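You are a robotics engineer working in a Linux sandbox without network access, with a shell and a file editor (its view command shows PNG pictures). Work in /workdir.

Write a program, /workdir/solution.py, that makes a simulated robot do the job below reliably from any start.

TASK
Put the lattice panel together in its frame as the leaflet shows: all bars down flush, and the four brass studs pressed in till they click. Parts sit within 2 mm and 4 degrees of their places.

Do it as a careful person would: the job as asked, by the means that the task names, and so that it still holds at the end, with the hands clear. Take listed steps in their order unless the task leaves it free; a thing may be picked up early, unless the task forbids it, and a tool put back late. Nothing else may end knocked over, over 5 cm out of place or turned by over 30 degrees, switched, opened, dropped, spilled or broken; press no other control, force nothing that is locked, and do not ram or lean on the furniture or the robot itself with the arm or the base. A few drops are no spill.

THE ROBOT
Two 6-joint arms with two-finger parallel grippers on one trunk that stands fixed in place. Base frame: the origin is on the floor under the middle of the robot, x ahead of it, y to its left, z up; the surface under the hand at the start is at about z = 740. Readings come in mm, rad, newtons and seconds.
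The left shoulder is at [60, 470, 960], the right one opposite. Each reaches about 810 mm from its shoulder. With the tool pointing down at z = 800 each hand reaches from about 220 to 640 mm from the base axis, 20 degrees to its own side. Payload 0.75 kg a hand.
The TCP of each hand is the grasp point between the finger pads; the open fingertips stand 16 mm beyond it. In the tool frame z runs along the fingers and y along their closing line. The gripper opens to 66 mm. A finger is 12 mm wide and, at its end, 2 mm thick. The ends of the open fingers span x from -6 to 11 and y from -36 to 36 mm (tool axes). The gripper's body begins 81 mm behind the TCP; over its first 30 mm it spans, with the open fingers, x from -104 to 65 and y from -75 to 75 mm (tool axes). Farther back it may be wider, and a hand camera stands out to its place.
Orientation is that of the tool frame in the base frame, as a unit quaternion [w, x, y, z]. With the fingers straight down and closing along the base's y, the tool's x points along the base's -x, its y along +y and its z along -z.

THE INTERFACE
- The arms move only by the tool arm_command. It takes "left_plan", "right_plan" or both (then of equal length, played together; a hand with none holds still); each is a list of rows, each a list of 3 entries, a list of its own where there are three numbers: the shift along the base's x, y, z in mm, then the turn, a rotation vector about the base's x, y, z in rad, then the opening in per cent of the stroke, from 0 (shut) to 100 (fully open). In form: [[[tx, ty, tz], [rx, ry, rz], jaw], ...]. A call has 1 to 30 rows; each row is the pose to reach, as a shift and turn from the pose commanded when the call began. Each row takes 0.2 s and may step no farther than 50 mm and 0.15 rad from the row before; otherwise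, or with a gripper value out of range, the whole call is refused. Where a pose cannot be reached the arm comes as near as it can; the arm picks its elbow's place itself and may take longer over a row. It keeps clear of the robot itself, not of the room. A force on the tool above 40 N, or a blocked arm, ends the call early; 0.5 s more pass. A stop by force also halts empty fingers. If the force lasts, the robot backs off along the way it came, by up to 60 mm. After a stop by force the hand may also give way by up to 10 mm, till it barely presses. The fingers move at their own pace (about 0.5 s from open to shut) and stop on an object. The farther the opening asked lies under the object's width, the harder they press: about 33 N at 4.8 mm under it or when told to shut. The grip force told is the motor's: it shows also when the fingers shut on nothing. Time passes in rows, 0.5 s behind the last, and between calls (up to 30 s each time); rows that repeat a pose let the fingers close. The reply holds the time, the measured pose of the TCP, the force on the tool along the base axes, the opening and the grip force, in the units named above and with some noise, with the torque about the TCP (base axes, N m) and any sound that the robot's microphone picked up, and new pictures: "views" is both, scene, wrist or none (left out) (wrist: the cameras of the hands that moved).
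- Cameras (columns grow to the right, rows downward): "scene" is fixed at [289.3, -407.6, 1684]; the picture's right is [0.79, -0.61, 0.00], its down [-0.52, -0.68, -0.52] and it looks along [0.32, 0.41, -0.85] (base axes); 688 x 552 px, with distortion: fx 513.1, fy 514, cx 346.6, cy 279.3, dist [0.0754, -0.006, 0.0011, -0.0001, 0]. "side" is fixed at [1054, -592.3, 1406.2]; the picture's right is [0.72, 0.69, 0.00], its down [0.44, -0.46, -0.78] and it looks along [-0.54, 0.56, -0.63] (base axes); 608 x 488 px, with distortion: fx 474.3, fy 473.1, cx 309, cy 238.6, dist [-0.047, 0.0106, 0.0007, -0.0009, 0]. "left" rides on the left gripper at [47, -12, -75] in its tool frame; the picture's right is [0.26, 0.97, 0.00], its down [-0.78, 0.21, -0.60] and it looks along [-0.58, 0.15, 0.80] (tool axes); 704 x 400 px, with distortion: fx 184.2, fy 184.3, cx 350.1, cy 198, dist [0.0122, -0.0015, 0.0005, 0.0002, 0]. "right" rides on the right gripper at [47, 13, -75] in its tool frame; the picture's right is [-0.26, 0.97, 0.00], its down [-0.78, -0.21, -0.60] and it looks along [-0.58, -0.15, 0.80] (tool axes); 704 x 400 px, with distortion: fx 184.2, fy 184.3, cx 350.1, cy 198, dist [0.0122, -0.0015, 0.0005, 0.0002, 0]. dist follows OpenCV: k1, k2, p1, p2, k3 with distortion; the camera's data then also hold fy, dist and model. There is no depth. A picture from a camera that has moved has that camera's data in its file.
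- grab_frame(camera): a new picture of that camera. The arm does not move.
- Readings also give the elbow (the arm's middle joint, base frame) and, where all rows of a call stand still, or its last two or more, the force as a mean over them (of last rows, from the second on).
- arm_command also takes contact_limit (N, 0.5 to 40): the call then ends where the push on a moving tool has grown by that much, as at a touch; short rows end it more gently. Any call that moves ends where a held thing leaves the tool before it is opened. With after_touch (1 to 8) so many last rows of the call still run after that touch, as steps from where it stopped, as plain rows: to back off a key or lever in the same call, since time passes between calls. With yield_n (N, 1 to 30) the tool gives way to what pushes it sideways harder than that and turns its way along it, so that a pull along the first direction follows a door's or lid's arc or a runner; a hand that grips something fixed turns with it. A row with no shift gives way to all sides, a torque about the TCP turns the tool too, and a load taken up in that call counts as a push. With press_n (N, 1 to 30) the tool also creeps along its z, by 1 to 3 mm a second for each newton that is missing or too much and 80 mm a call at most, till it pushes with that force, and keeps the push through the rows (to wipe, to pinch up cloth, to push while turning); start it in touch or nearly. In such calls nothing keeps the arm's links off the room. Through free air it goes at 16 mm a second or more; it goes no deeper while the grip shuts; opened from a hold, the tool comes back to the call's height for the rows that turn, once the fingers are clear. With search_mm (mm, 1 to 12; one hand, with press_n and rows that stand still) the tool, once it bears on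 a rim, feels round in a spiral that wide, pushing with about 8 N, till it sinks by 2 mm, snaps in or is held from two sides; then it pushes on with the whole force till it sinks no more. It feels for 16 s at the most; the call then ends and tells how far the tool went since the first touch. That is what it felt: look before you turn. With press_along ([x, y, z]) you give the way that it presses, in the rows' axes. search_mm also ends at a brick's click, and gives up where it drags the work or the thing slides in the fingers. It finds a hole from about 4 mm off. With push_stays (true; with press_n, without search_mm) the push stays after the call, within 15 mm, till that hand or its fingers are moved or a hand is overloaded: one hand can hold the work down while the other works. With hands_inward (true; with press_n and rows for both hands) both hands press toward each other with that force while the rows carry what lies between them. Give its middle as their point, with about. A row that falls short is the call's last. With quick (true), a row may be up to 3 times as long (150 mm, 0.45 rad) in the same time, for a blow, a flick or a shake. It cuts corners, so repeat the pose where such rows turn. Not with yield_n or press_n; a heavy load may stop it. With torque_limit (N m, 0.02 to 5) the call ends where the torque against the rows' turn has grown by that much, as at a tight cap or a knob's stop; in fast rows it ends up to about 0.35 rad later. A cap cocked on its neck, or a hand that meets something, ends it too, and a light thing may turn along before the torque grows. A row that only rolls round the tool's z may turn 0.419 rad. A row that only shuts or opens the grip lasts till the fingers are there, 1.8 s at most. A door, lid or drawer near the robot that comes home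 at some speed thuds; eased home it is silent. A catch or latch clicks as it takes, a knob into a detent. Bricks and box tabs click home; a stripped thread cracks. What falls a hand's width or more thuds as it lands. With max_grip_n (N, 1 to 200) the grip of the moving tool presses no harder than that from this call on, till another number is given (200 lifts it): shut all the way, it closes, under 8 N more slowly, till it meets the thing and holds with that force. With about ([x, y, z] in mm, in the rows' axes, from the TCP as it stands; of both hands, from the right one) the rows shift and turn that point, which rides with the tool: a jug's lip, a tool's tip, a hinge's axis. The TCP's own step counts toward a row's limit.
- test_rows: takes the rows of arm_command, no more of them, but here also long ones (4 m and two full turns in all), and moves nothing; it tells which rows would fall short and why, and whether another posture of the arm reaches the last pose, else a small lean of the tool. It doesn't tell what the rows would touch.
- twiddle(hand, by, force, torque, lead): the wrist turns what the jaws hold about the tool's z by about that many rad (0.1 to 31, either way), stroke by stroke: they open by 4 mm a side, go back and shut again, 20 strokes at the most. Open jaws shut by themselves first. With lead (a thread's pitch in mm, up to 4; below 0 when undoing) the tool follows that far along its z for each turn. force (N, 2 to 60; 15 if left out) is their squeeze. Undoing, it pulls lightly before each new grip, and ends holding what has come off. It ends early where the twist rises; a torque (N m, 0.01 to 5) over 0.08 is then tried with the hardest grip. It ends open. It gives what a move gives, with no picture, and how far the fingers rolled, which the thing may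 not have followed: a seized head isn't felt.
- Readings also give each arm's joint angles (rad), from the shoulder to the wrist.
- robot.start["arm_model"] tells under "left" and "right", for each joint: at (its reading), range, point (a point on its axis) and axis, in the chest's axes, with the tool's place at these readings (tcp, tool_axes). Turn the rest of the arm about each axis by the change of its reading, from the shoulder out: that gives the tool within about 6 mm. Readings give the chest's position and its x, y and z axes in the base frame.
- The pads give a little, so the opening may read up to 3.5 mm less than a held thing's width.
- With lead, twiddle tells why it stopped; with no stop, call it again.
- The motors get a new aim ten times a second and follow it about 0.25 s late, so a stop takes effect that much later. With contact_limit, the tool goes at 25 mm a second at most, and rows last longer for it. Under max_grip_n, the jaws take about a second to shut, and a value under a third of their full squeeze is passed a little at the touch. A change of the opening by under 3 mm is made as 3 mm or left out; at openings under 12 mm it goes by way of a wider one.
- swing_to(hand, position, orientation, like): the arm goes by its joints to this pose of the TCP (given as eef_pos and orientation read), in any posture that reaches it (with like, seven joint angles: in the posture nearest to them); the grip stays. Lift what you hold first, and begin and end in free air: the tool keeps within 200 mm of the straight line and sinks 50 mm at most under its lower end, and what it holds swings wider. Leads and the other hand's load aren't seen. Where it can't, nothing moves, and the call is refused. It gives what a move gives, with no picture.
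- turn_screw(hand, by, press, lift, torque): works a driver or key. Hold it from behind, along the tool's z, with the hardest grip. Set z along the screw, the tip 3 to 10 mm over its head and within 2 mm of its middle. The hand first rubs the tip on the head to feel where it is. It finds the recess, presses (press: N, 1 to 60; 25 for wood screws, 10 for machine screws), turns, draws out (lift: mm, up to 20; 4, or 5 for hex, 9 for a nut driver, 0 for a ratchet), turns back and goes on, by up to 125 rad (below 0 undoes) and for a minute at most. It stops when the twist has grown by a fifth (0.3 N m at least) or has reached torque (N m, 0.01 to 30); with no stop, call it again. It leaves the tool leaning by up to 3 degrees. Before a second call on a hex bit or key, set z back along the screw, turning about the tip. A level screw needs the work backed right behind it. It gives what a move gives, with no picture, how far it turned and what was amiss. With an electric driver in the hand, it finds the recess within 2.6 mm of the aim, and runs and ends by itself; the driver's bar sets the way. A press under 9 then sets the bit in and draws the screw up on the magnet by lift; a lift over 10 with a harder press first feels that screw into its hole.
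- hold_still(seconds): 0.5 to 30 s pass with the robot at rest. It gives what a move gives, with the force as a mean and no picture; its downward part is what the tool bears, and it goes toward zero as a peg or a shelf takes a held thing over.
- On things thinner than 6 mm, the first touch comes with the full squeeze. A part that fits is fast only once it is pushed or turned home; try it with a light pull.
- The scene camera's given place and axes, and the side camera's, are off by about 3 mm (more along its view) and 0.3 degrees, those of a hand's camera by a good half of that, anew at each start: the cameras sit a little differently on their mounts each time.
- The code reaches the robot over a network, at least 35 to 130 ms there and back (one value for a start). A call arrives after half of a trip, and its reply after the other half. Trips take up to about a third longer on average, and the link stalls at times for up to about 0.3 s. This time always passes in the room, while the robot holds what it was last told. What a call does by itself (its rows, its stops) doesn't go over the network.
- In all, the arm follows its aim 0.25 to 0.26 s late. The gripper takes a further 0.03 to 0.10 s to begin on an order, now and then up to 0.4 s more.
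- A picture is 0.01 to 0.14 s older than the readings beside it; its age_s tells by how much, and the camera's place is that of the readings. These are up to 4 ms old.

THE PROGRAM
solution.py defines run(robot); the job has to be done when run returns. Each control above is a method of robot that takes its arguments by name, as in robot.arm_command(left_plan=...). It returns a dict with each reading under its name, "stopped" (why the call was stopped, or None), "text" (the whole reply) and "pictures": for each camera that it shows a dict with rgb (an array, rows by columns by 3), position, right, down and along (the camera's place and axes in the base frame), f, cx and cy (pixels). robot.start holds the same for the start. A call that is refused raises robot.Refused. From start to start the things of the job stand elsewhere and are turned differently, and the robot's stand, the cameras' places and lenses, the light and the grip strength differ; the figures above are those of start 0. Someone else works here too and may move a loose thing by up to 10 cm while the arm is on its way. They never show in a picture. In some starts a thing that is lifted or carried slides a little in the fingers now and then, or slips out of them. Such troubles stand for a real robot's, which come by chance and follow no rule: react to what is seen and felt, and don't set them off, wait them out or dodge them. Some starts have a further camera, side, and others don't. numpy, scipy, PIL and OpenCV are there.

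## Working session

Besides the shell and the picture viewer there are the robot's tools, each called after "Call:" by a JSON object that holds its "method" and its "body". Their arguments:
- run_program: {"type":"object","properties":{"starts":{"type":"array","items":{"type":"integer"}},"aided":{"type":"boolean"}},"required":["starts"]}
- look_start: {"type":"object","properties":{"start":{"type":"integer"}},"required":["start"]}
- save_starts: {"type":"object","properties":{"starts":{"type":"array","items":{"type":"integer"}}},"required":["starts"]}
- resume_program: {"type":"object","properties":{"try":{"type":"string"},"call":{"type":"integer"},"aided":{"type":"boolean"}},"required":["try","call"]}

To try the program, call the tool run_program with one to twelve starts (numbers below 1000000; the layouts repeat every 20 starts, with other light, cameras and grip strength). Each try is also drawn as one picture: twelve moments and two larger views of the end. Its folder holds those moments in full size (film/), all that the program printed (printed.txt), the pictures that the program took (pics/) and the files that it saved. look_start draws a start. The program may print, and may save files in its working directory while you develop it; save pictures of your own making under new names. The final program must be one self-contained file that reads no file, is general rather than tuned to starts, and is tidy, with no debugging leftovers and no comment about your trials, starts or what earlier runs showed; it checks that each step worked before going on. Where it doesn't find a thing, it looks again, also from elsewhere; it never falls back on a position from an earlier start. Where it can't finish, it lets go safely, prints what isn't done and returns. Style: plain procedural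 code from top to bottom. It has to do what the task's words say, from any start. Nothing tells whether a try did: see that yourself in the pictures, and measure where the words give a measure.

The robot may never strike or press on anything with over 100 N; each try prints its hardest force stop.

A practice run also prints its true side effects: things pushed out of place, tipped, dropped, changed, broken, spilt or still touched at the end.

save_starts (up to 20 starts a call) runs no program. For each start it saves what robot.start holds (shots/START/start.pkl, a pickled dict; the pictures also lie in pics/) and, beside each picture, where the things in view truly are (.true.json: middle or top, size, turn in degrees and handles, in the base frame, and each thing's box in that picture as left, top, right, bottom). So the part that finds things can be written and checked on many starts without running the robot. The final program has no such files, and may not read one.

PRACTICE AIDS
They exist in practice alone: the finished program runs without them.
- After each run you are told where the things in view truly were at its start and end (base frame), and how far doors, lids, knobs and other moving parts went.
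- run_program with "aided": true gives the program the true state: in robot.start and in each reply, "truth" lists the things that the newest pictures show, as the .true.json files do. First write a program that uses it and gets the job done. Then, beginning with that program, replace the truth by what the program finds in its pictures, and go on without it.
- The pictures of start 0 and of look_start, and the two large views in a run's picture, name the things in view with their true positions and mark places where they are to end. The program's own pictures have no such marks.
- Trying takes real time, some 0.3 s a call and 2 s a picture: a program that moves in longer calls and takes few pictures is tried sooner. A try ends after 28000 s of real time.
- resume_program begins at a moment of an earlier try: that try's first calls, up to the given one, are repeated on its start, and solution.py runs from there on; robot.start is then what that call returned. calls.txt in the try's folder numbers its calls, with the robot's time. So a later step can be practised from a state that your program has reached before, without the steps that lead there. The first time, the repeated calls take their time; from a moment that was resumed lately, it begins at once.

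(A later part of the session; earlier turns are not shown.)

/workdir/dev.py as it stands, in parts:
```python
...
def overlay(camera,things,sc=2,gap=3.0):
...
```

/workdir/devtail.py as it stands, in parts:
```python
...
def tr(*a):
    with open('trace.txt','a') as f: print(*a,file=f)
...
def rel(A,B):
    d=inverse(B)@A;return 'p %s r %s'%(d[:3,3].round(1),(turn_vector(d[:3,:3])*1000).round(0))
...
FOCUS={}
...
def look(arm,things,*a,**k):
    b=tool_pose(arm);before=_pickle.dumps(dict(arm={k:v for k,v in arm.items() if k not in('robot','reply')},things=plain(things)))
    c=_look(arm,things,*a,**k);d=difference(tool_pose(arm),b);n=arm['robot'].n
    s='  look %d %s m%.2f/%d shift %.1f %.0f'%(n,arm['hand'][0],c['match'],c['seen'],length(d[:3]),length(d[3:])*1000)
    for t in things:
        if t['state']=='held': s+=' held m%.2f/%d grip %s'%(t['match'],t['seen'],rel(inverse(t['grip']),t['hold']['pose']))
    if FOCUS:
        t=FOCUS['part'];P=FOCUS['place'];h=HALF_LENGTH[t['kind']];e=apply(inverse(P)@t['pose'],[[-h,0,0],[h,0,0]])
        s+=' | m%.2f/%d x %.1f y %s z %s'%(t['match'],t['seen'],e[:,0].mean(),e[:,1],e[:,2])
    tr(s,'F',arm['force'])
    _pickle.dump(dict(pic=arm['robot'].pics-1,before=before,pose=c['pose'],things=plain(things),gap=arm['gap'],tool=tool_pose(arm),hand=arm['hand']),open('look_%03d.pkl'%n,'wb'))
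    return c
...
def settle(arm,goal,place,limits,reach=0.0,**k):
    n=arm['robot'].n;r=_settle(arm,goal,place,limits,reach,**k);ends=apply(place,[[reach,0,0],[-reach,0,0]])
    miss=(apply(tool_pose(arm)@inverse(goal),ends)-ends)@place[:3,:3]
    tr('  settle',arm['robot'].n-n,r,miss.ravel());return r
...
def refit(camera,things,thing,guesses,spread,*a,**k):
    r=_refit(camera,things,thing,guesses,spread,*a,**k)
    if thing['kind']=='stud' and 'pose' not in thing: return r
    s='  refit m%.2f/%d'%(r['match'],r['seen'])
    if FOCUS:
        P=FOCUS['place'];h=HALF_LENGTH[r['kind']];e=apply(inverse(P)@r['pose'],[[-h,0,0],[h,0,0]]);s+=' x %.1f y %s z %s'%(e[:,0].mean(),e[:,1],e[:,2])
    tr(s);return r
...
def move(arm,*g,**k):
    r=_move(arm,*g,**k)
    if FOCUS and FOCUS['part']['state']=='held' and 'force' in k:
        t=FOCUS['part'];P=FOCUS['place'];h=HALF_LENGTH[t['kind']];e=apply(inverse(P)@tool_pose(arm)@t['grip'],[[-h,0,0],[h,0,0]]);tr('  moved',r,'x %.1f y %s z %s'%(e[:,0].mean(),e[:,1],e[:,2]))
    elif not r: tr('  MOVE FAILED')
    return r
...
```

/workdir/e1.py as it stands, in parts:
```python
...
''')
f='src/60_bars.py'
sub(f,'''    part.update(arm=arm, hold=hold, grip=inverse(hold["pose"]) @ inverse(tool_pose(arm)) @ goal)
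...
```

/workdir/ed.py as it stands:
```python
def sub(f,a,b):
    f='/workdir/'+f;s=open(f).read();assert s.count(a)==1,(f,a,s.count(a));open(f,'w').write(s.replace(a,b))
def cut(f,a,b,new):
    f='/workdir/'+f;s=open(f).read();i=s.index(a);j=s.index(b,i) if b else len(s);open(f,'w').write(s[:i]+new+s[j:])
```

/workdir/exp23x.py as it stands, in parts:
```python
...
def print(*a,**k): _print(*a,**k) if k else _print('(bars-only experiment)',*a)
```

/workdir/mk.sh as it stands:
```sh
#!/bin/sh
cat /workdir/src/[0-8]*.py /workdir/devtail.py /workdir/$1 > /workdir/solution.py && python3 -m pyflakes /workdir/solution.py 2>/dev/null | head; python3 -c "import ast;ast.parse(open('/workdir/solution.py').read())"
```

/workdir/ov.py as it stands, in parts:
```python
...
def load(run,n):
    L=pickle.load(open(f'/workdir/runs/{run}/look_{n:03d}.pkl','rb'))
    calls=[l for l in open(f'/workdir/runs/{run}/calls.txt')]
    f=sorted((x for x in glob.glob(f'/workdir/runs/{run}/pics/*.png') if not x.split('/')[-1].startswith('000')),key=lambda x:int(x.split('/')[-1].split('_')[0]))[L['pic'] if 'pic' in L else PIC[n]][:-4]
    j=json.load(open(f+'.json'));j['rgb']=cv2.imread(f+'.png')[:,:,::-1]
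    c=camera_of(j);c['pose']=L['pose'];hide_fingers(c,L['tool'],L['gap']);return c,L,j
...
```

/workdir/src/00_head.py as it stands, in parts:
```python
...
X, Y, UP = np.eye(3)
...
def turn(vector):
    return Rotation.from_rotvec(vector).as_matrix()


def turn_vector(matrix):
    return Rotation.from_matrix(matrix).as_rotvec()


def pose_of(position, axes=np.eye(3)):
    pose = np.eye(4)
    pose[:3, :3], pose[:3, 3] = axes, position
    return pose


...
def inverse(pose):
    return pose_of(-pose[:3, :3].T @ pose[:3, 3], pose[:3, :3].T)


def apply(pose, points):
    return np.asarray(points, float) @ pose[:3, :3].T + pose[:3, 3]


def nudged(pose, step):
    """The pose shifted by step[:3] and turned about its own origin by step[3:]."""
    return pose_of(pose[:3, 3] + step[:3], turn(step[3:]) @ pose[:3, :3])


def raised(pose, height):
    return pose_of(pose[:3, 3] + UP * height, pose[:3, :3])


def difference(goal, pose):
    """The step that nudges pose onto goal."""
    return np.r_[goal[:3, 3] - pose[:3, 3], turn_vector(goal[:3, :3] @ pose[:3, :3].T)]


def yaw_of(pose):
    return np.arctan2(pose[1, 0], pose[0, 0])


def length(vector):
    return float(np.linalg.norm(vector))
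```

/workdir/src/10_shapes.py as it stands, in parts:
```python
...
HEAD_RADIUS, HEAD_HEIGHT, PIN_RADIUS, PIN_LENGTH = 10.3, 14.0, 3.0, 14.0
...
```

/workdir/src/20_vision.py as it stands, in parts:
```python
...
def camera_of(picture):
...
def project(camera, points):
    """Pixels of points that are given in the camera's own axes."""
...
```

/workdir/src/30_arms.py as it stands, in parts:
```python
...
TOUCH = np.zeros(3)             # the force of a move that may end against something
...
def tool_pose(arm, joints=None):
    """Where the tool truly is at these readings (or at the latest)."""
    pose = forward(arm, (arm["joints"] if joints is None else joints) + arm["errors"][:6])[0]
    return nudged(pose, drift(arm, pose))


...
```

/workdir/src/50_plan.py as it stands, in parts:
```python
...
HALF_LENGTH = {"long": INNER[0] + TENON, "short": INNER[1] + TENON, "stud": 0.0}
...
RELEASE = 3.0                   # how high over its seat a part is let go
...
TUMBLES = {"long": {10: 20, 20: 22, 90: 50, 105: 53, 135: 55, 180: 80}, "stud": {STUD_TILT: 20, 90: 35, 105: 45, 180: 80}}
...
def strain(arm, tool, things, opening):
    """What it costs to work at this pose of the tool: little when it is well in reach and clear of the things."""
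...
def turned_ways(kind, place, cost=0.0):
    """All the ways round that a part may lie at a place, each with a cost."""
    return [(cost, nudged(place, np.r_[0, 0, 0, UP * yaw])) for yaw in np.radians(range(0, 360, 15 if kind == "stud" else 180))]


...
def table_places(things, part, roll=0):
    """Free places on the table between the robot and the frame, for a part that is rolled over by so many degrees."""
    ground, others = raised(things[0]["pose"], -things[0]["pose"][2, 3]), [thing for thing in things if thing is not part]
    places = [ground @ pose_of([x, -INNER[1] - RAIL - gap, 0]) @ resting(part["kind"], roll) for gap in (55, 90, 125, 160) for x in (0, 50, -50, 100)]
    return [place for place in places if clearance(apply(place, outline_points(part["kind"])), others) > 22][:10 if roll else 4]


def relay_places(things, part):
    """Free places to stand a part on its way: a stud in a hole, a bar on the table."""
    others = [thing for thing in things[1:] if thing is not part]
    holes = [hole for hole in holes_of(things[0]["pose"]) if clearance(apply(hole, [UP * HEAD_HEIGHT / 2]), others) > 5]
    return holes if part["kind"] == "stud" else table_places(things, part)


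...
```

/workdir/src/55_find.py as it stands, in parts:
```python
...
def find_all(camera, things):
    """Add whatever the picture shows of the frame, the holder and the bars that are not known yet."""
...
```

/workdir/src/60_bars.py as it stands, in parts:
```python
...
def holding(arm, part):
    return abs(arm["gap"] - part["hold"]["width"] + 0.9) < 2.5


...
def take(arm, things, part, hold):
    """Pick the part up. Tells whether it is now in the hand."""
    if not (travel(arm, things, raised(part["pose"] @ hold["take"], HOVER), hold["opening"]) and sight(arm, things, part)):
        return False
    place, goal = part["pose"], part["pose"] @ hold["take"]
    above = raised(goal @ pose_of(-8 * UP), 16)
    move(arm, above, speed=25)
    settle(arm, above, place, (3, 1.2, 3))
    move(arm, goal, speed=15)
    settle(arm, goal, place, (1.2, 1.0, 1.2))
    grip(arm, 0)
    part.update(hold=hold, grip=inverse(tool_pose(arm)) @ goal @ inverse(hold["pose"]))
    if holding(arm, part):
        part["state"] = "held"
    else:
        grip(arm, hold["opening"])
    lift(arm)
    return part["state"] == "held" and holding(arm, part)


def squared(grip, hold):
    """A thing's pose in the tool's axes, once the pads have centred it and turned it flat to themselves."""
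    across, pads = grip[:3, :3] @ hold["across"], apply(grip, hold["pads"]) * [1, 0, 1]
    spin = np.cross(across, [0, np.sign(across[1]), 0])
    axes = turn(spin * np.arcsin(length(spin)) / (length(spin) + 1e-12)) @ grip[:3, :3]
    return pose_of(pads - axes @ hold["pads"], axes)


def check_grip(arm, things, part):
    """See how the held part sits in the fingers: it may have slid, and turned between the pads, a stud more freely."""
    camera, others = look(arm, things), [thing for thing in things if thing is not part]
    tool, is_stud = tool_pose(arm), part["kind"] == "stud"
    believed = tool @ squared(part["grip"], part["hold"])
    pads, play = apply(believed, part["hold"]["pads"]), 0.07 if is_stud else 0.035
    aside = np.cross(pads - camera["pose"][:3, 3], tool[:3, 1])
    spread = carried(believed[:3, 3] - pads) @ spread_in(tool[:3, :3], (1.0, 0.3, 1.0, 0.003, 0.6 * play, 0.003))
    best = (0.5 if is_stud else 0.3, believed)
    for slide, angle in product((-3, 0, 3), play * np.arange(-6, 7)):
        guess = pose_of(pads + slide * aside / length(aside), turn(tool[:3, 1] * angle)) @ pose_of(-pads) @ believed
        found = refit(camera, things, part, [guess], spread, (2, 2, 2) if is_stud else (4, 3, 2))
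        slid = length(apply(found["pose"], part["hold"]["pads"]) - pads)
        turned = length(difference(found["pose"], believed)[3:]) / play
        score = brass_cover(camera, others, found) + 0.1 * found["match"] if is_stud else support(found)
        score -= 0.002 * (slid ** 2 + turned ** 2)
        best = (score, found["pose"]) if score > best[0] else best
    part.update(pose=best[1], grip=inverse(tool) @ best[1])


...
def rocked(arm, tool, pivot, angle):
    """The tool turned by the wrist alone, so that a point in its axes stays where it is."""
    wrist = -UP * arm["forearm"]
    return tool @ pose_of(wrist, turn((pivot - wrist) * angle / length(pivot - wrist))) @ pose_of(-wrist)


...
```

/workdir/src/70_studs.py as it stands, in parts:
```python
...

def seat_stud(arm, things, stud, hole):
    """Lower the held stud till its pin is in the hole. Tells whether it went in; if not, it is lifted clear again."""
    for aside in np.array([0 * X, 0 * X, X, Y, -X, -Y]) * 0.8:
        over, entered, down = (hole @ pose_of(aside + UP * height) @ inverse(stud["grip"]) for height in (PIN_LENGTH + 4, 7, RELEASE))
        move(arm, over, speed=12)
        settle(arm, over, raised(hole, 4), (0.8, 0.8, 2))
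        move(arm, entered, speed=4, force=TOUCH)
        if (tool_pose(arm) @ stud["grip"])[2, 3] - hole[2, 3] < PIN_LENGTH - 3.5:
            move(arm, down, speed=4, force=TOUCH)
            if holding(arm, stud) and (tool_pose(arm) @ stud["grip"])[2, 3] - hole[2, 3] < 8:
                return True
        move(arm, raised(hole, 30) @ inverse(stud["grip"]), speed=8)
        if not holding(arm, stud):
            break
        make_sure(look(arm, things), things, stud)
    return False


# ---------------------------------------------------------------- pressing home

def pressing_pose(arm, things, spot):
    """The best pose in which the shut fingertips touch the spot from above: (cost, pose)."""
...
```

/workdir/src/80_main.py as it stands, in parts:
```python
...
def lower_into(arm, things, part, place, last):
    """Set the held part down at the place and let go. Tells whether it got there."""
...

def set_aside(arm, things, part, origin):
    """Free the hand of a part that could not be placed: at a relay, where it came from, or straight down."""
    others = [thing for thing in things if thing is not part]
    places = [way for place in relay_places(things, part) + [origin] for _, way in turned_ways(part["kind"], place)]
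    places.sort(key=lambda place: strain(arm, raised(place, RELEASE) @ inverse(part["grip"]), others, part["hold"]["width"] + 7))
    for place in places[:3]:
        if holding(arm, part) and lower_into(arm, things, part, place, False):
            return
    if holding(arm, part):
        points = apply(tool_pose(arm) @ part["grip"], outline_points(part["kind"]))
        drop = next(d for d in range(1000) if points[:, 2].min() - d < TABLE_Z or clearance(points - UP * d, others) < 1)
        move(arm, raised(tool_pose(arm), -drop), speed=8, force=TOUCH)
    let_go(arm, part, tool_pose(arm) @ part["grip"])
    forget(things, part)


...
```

```bash
cd /workdir; cat > e2.py <<'EOF'
from ed import *
f='src/60_bars.py'
sub(f,'0.07 if is_stud else 0.035','0.05 if is_stud else 0.035')
sub(f,'score -= 0.002 * (slid ** 2 + turned ** 2)','score -= 0.002 * slid ** 2 + 0.0013 * turned ** 2')
f='src/70_studs.py'
cut(f,'def seat_stud(','''

# ---------------------------------------------------------------- pressing''','''# Where the pin is aimed, try after try: ahead of the hole and to its left. A pin that misses slides ahead.
PIN_AIMS = ((-0.7, 0), (-0.7, 0), (-2.0, 0), (-0.7, 1.2), (-0.7, -1.2), (0.7, 0), (-3.2, 0), (2.0, 0))


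def righted(arm, things, stud, hole):
    """The axes of the tool that hold the stud as upright over the hole as the arm can; None if it leans too much."""
    planned, others = hole @ stud["hold"]["pose"], [thing for thing in things if thing is not stud]
    spin = difference(hole @ inverse(stud["grip"]), planned)[3:]
    for share in (1, 0.75, 0.5, 0.25, 0):
        tool = nudged(planned, np.r_[0, 0, 0, share * spin])
        if (1 - share) * length(spin) < 0.2 and strain(arm, raised(tool, RELEASE), others, stud["hold"]["width"] + 7) < 40:
            return tool[:3, :3]
    return None


def seat_stud(arm, things, stud, hole):
    """Lower the held stud till its pin is in the hole. Tells whether it went in; if not, it is lifted clear again."""
    for ahead, left in PIN_AIMS:
        axes = righted(arm, things, stud, hole)
        if axes is None:
            break
        tip, pads = apply(stud["grip"], [-UP * PIN_LENGTH, stud["hold"]["pads"]]) @ axes.T
        forward_way = np.cross(axes[:, 1], UP)
        aim = pose_of(hole[:3, 3] + ahead * forward_way + left * axes[:, 1] - tip, axes)
        move(arm, raised(aim, 4), speed=12)
        settle(arm, raised(aim, 4), raised(hole, 4), (0.7, 0.7, 2))
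        move(arm, raised(aim, -7), speed=4, force=TOUCH)
        if (tool_pose(arm) @ stud["grip"])[2, 3] - hole[2, 3] < PIN_LENGTH - 3.5:
            move(arm, pose_of(apply(hole, stud["hold"]["pads"] + UP * RELEASE) - pads, axes), speed=4, force=TOUCH)
            if holding(arm, stud) and (tool_pose(arm) @ stud["grip"])[2, 3] - hole[2, 3] < 8:
                return True
        move(arm, raised(aim, 16), speed=8)
        if not holding(arm, stud):
            break
        check_grip(arm, things, stud)
    return False
''')
f='src/80_main.py'
cut(f,'def set_aside(','''    if holding(arm, part):
        points''','''def set_aside(arm, things, part, origin):
    """Free the hand of a part that could not be placed: at a relay or where it came from, else laid on the table."""
    kind, others = part["kind"], [thing for thing in things if thing is not part]

    def cost(place):
        return strain(arm, raised(place, RELEASE) @ inverse(part["grip"]), others, part["hold"]["width"] + 7)

    for spots in (relay_places(things, part) + [origin], table_places(things, part, min(TUMBLES[kind]))):
        places = [min((way for _, way in turned_ways(kind, spot)), key=cost) for spot in spots]
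        for place in sorted(places, key=cost)[:2]:
            if cost(place) < np.inf and holding(arm, part) and lower_into(arm, things, part, place, False):
                return
''')
EOF
python3 e2.py; (python3 t17.py 026 long,short 104 105 108 > /tmp/o1.txt &  python3 t17.py 026 long,short 115 106 107 > /tmp/o2.txt; wait); cat /tmp/o1.txt /tmp/o2.txt | awk '{print}' | cut -c1-100 | grep -E " F " | awk '{p=$(NF-4); if (p>0.03||p<-0.03||$(NF-2)>1.5||$(NF-2)<-1.5||$(NF-1)>1.5||$(NF-1)<-1.5) print}'; grep -c " F " /tmp/o1.txt /tmp/o2.txt; python3 t17.py 026 stud 106 | head -12
```

```text
104 149 long  F head -0 lean 35   m0.92/390 piv -0.037 d   0.2  -0.4 1.9s
104 202 short F head -0 lean 10   m0.61/ 61 piv  0.143 d  -0.2   0.3 0.9s
104 246 short F head -0 lean 10   m0.47/ 73 piv -0.020 d  -3.2  -0.5 0.9s
104 270 short F head -0 lean 10   m0.59/ 69 piv  0.006 d  -2.9  -0.7 0.9s
105 210 short F head 0 lean 10    m0.44/ 75 piv  0.032 d   0.1  -0.4 0.9s
108  59 long  F head 90 lean 40   m0.68/133 piv  0.034 d   0.7  -0.1 1.1s
108 128 long  F head 90 lean 15   m0.66/188 piv  0.006 d   2.2   4.7 0.9s
115 290 short F head -0 lean 10   m0.56/ 70 piv  0.072 d  -0.9   0.2 0.9s
115 320 short F head -0 lean 15   m0.59/ 63 piv  0.059 d  -0.2  -0.0 0.9s
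115 347 short F head -90 lean 15  m0.65/113 piv  0.041 d   0.1  -0.8 0.8s
115 393 short F head -90 lean 15  m0.92/118 piv -0.012 d   0.3   2.0 0.8s
115 415 short F head -0 lean 15   m0.57/ 69 piv -0.032 d  -2.1  -0.4 0.9s
107  32 long  F head 90 lean 20   m0.63/156 piv  0.058 d  -0.8   0.6 1.3s
107  61 long  F head 90 lean 40   m0.65/122 piv  0.084 d   1.1  -0.4 1.2s
107 347 short F head 0 lean 10    m0.74/ 68 piv  0.072 d  -0.9   0.3 0.9s
/tmp/o1.txt:42
/tmp/o2.txt:42
106 411 stud  F head 45 lean 15   m0.84/ 19 piv -0.047 d  -0.7  -0.2 1.2s iou 0.95 tip ahead  0.3 IN
106 432 stud  F head 0 lean 40    m0.74/ 27 piv -0.102 d  -0.1   0.2 0.8s iou 0.89 tip ahead  1.1 miss
106 441 stud    head 0 lean 40    m0.81/ 26 piv -0.146 d  -0.2   0.4 0.8s iou 0.89 tip ahead  1.9 miss
106 448 stud    head 0 lean 40    m0.81/ 26 piv -0.140 d  -0.5   0.5 0.8s iou 0.89 tip ahead  1.7 IN
106 483 stud  F head 45 lean 15   m0.89/ 19 piv -0.001 d   0.5   0.4 1.2s iou 0.94 tip ahead -0.1 IN
106 507 stud  F head -90 lean 40  m0.80/ 25 piv -0.154 d  -0.2  -0.1 1.2s iou 0.88 tip ahead  3.6 miss
106 511 stud    head -90 lean 40  m0.92/ 25 piv -0.052 d  -0.3  -0.3 1.1s iou 0.89 tip ahead -0.8 miss
106 516 stud    head -90 lean 40  m0.78/ 32 piv  0.159 d  -0.7  -0.3 1.2s iou 0.89 tip ahead -4.2 miss
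106 521 stud    head -90 lean 40  m0.78/ 32 piv  0.423 d  -0.7  -0.4 1.2s iou 0.88 tip ahead -11.8 miss
106 526 stud    head -90 lean 40  m0.81/ 31 piv  0.388 d  -0.5  -0.5 1.1s iou 0.87 tip ahead -11.4 IN
106 548 stud  F head -135 lean 60 m0.73/ 33 piv -0.041 d   0.4   0.0 0.8s iou 0.91 tip ahead -0.1 IN
106 577 stud  F head 30 lean 45   m0.67/ 21 piv -0.099 d  -0.4  -0.3 0.8s iou 0.90 tip ahead  2.9 missTraceback (most recent call last):
  File "/workdir/t17.py", line 33, in <module>
    print(s,flush=True);ims.append(im)
    ~~~~~^^^^^^^^^^^^^^
BrokenPipeError: [Errno 32] Broken pipe
Exception ignored on flushing sys.stdout:
BrokenPipeError: [Errno 32] Broken pipe
```

```bash
cd /workdir; cat > e3.py <<'EOF'
from ed import *
sub('src/00_head.py','''def raised(pose''','''def turned_about(pose, point, vector):
    return pose_of(point, turn(vector)) @ pose_of(-point) @ pose


def raised(pose''')
f='src/60_bars.py'
sub(f,'''        guess = pose_of(pads + slide * aside / length(aside), turn(tool[:3, 1] * angle)) @ pose_of(-pads) @ believed
''','''        guess = pose_of(slide * aside / length(aside)) @ turned_about(believed, pads, tool[:3, 1] * angle)
''')
sub(f,'''    wrist = -UP * arm["forearm"]
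    return tool @ pose_of(wrist, turn((pivot - wrist) * angle / length(pivot - wrist))) @ pose_of(-wrist)
''','''    wrist, pivot = apply(tool, [-UP * arm["forearm"], pivot])
    return turned_about(tool, wrist, (pivot - wrist) * angle / length(pivot - wrist))
''')
f='src/70_studs.py'
sub(f,'''        tool = nudged(planned, np.r_[0, 0, 0, share * spin])
''','''        tool = turned_about(planned, apply(hole, stud["hold"]["pads"]), share * spin)
''')
sub(f,'''["width"] + 7) < 40:''','''["width"] + 7) < np.inf:''')
sub('devtail.py','''    if thing['kind']=='stud' and 'pose' not in thing: return r
''','''    if thing['kind']=='stud' and 'pose' not in thing or thing.get('state')=='held': return r
''')
sub('devtail.py','''held m%.2f/%d grip %s'%(t['match'],t['seen'],rel(inverse(t['grip']),t['hold']['pose']))''','''held'
''')
open('devtail.py','a').write('''
_check=check_grip
def check_grip(arm,things,part):
    g0=squared(part['grip'],part['hold']);_check(arm,things,part);g=part['grip'];H=part['hold']
    pv=lambda a,b:turn_vector(a[:3,:3]@b[:3,:3].T)[1];d=apply(g,H['pads'])-apply(g0,H['pads'])
    P=FOCUS['place'];h=HALF_LENGTH[part['kind']];e=apply(inverse(P)@part['pose'],[[-h,0,0],[h,0,0]])
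    tr('  grip turn %.3f (all %.3f) slide %s x %.1f y %s z %s'%(pv(g,g0),pv(g,inverse(H['pose'])),d,e[:,0].mean(),e[:,1],e[:,2]))
''')
EOF
python3 e3.py; cat exp25x.py; cat t5.py | head -40; ls runs/025_start5/pics | tail -4;  ls runs/025_start7/pics | tail -4
```

```text
import os
START=int(os.getcwd().split('start')[-1])
DROP=[]
_lift=lift
def lift(arm):
    if DROP and arm['gap']>8 and arm['opening']==0:
        roll=DROP.pop();part=FOCUS['part']
        move(arm,raised(tool_pose(arm),22),speed=12);T=raised(tool_pose(arm),18)
        if roll: T=nudged(T,np.r_[0,0,0,part['pose'][:3,0]*np.radians(roll)])
        ok=move(arm,T,speed=20);grip(arm,arm['gap']+8);grip(arm,0);tr('DROPPED',roll,ok);move(arm,raised(tool_pose(arm),20))
    else: _lift(arm)
def tell(robot):
    for t in robot.grab_frame(camera='scene').get('truth',[]):
        if t.get('tilt') or 'stud' in t['name']: tr('  TRUTH',t['name'],t['centre'],'yaw',t['yaw'],'tilt',t['tilt'],t['foot_top_z'])
def run(robot):
    robot=Rec(robot)
    try:
        arms,things=[arm_of(robot,hand) for hand in HANDS],[]
        for arm in arms: take_control(arm)
        survey(arms,things);look_round(arms,things)
        def up(things): return all(upright(t['pose']) for t in things) and not any(missing(things,k) for k in COUNTS)
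        if START%2==0:
            holes=holes_of(things[0]['pose']);hole=min(holes,key=lambda h:length(h[:2,3]-[461,-113]))
            spots=[things[[t['kind'] for t in things].index('holder')]['pose']@pose_of(X*x) for x in HOLDER_PLACES];spots.sort(key=lambda p:p[0,3])
            for n in range(8):
                if robot.t>620: break
                studs=[t for t in things if t['kind']=='stud'];part=next((t for t in studs if length(t['pose'][:2,3]-hole[:2,3])<6),None) or min(studs,key=lambda t:t['pose'][0,3])
                at_relay=length(part['pose'][:2,3]-hole[:2,3])<6
                others=[t for t in studs if t is not part]
                target=max(holes,key=lambda h:h[1,3]-h[0,3]) if at_relay else hole
                cost,arm,hold,place=best_carry(arms,things,part,turned_ways('stud',target),HOLDS['stud'])
                make_way(arms,things,arm);DROP.append(0);take(arm,things,part,hold);DROP.clear();forget(things,part)
                for _ in range(4):
                    make_way(arms,things);tell(robot);survey(arms,things)
                    part=next((t for t in things if t['kind']=='stud' and not any(t is u for u in others)),None)
                    if part is None: look_round(arms,things);continue
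                    if length(part['pose'][:2,3]-hole[:2,3])<6 and upright(part['pose']): break
                    cost,arm,hold,place,last=plan_carry(arms,things,part,hole)
                    if arm is None: tr('NO PLAN');break
                    make_way(arms,things,arm);origin=part['pose']
                    if take(arm,things,part,hold) and lower_into(arm,things,part,place,last) and last: break
                    if part['state']=='held': set_aside(arm,things,part,origin)
        else:
            slots=slots_of(things)
            for n in range(8):
                if robot.t>620: break
                kind,slot=[slots[2],slots[4]][n%2]
                bars=[t for t in things if t['kind']==kind and upright(t['pose'])];part=min(bars,key=lambda t:t['pose'][0,3]+0.2*abs(t['pose'][1,3]))
                others=[t for t in things if t is not part]
                cost,arm,hold,place=best_carry(arms,things,part,[(0,part['pose'])],side_holds([0],21,(1,.3,0,1.3,3)))
                make_way(arms,things,arm);DROP.append([35,35,-35,-35][n%4]);take(arm,things,part,hold);DROP.clear();forget(things,part)
                for _ in range(4):
                    make_way(arms,things);tell(robot);survey(arms,things)
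                    part=next((t for t in things if t['kind']==kind and not upright(t['pose'])),None)
                    if part is None and missing(things,kind): look_round(arms,things);continue
                    if part is None: break
                    cost,arm,hold,place,last=plan_carry(arms,things,part,slot)
                    if arm is None: tr('NO PLAN');break
                    make_way(arms,things,arm);origin=part['pose']
                    take(arm,things,part,hold) and lower_into(arm,things,part,place,last)
                    if part['state']=='held': set_aside(arm,things,part,origin)
        make_way(arms,things);tell(robot)
    finally: save_all();tr('END call',robot.n,'t %.0f'%robot.t,'cpu %.0f'%_time.process_time())
exec(open('/workdir/dev.py').read())
for st in map(int,sys.argv[2:]):
    s=pickle.load(open(f'shots/{st}/start.pkl','rb'));c=camera_of(s['pictures'][sys.argv[1]]);T=all_truth(st)
    th=[];t0=time.time();find_all(c,th)
    F=[t for t in T if t['kind']=='frame'][0]['pose']@inverse(th[0]['pose'])
    o=''
    for t in th[1:]:
        p=F@t['pose'];L=[u for u in T if u['kind']==t['kind']]
        d=min(length(u['pose'][:2,3]-p[:2,3]) for u in L) if L else length(p[:2,3]-[587,-380])
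        o+=' %s%.0f%s'%(t['kind'][:2],d,('/%.2f'%t['match'] if 'match' in t else '')+('R' if p[2,2]<.9 else ''))
    print(st,'%.1fs'%(time.time()-t0),'F %.2f'%th[0]['match'],th[0]['pose'][:2,3].round(),o)
201_scene.json
201_scene.png
202_scene.json
202_scene.png
109_scene.json
109_scene.png
110_scene.json
110_scene.png
```

```bash
cd /workdir; cat > t18.py <<'EOF'
exec(open('/workdir/dev.py').read())
ims=[]
for f in sys.argv[1:]:
    j=json.load(open(f+'.json'));j['rgb']=cv2.imread(f+'.png')[:,:,::-1];c=camera_of(j);th=[];find_all(c,th)
    print(f,' '.join('%s(%.0f,%.0f,%.0f%s m%.2f)'%(t['kind'][:2],*t['pose'][:2,3],np.degrees(yaw_of(t['pose'])),'' if t['pose'][2,2]>.99 else ' ROLLED %.1f'%t['pose'][2,2],t.get('match',0)) for t in th))
    px=project(c,apply(inverse(c['pose']),np.array([400,250,750.])));x,y=(px-[130,110]).astype(int).clip(0)
    ims.append(np.hstack([cv2.resize(j['rgb'][y:y+220,x:x+260,::-1],None,fx=3,fy=3,interpolation=cv2.INTER_CUBIC),overlay(c,th,3,2)[3*y:3*y+660,3*x:3*x+780]]))
cv2.imwrite('pics/a1.png',np.vstack(ims))
EOF
python3 t18.py runs/025_start5/pics/202_scene runs/025_start7/pics/110_scene; grep TRUTH runs/025_start5/trace.txt | grep -v stud | tail -3;  grep TRUTH runs/025_start7/trace.txt | grep -v stud | tail -3
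```

```text
runs/025_start5/pics/202_scene fr(574,39,-90 m0.88) ho(588,-381,-0 m1.00) st(510,-381,-0 m0.00) st(562,-381,-0 m0.00) st(614,-381,-0 m0.00) st(666,-381,-0 m0.00) sh(548,380,85 m0.83) sh(710,423,91 m0.83) sh(354,334,-87 ROLLED 0.0 m0.83) sh(624,414,91 m0.82) sh(490,354,82 m0.79) sh(658,362,89 m0.71) lo(649,-322,2 m1.00) lo(393,40,90 m0.91) lo(592,-223,-1 m0.87) lo(578,-181,2 m0.76)
runs/025_start7/pics/110_scene fr(570,39,-90 m0.88) ho(584,-380,-0 m0.98) st(506,-380,-0 m0.00) st(558,-380,-0 m0.00) st(610,-380,-0 m0.00) st(662,-380,-0 m0.00) sh(331,316,-97 ROLLED 0.0 m0.94) sh(613,355,93 m0.82) sh(574,370,89 m0.82) sh(482,405,98 m0.79) sh(699,404,88 m0.81) sh(657,386,89 m0.76) lo(601,-326,177 m0.96) lo(622,-278,3 m0.93) lo(635,-183,-0 m0.83) lo(597,-204,-1 m0.69)
  TRUTH short ash bar [353.0, 335.0, 747.0] yaw -87.0 tilt 90 [740.0, 754.0]
  TRUTH short ash bar [353.0, 335.0, 747.0] yaw -87.0 tilt 90 [740.0, 754.0]
  TRUTH short ash bar [353.0, 335.0, 747.0] yaw -87.0 tilt 90 [740.0, 754.0]
  TRUTH short ash bar [331.0, 317.0, 747.0] yaw -96.0 tilt 90 [740.0, 754.0]
  TRUTH short ash bar [331.0, 317.0, 747.0] yaw -96.0 tilt 90 [740.0, 754.0]
  TRUTH short ash bar [331.0, 317.0, 747.0] yaw -96.0 tilt 90 [740.0, 754.0]
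```

View /workdir/pics/a1.png

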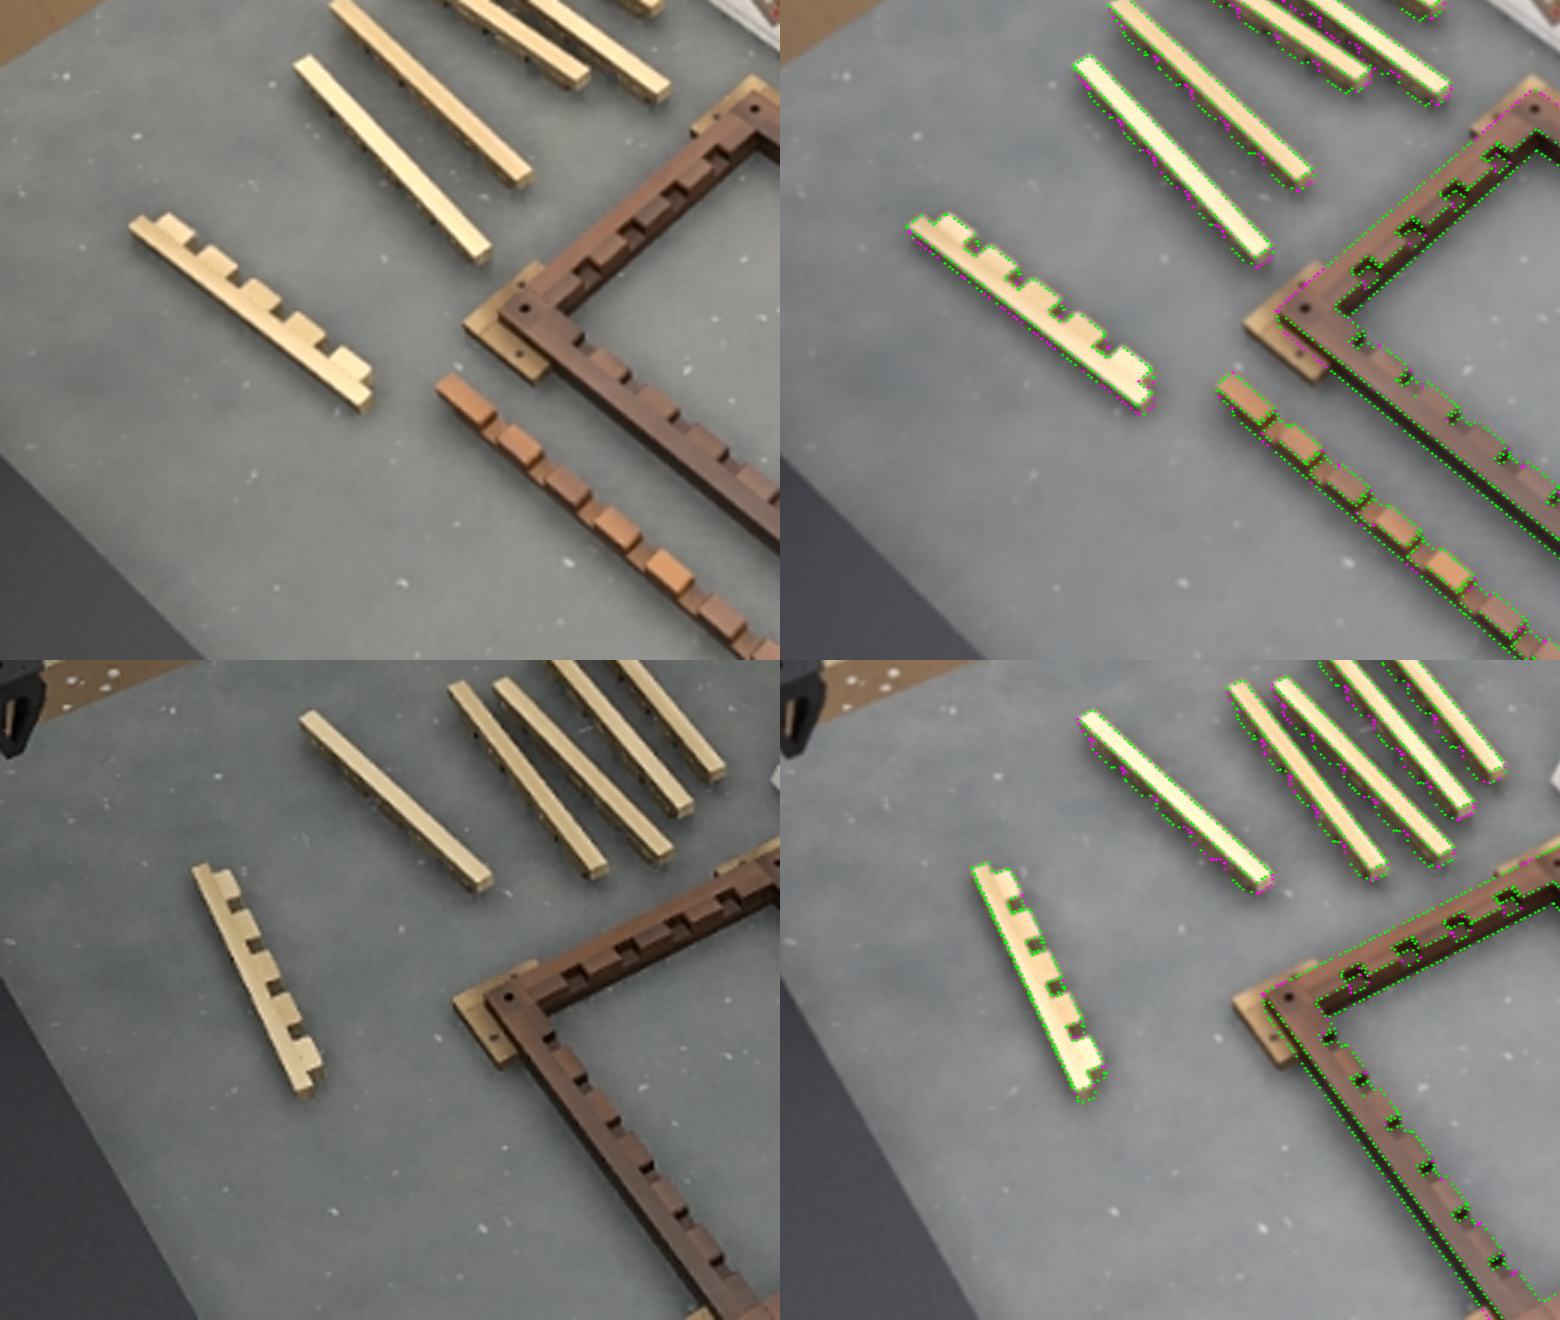

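```bash
cd /workdir; ./mk.sh exp22.py; cp -r src bak/src_027run
```

```text
(no output)
```

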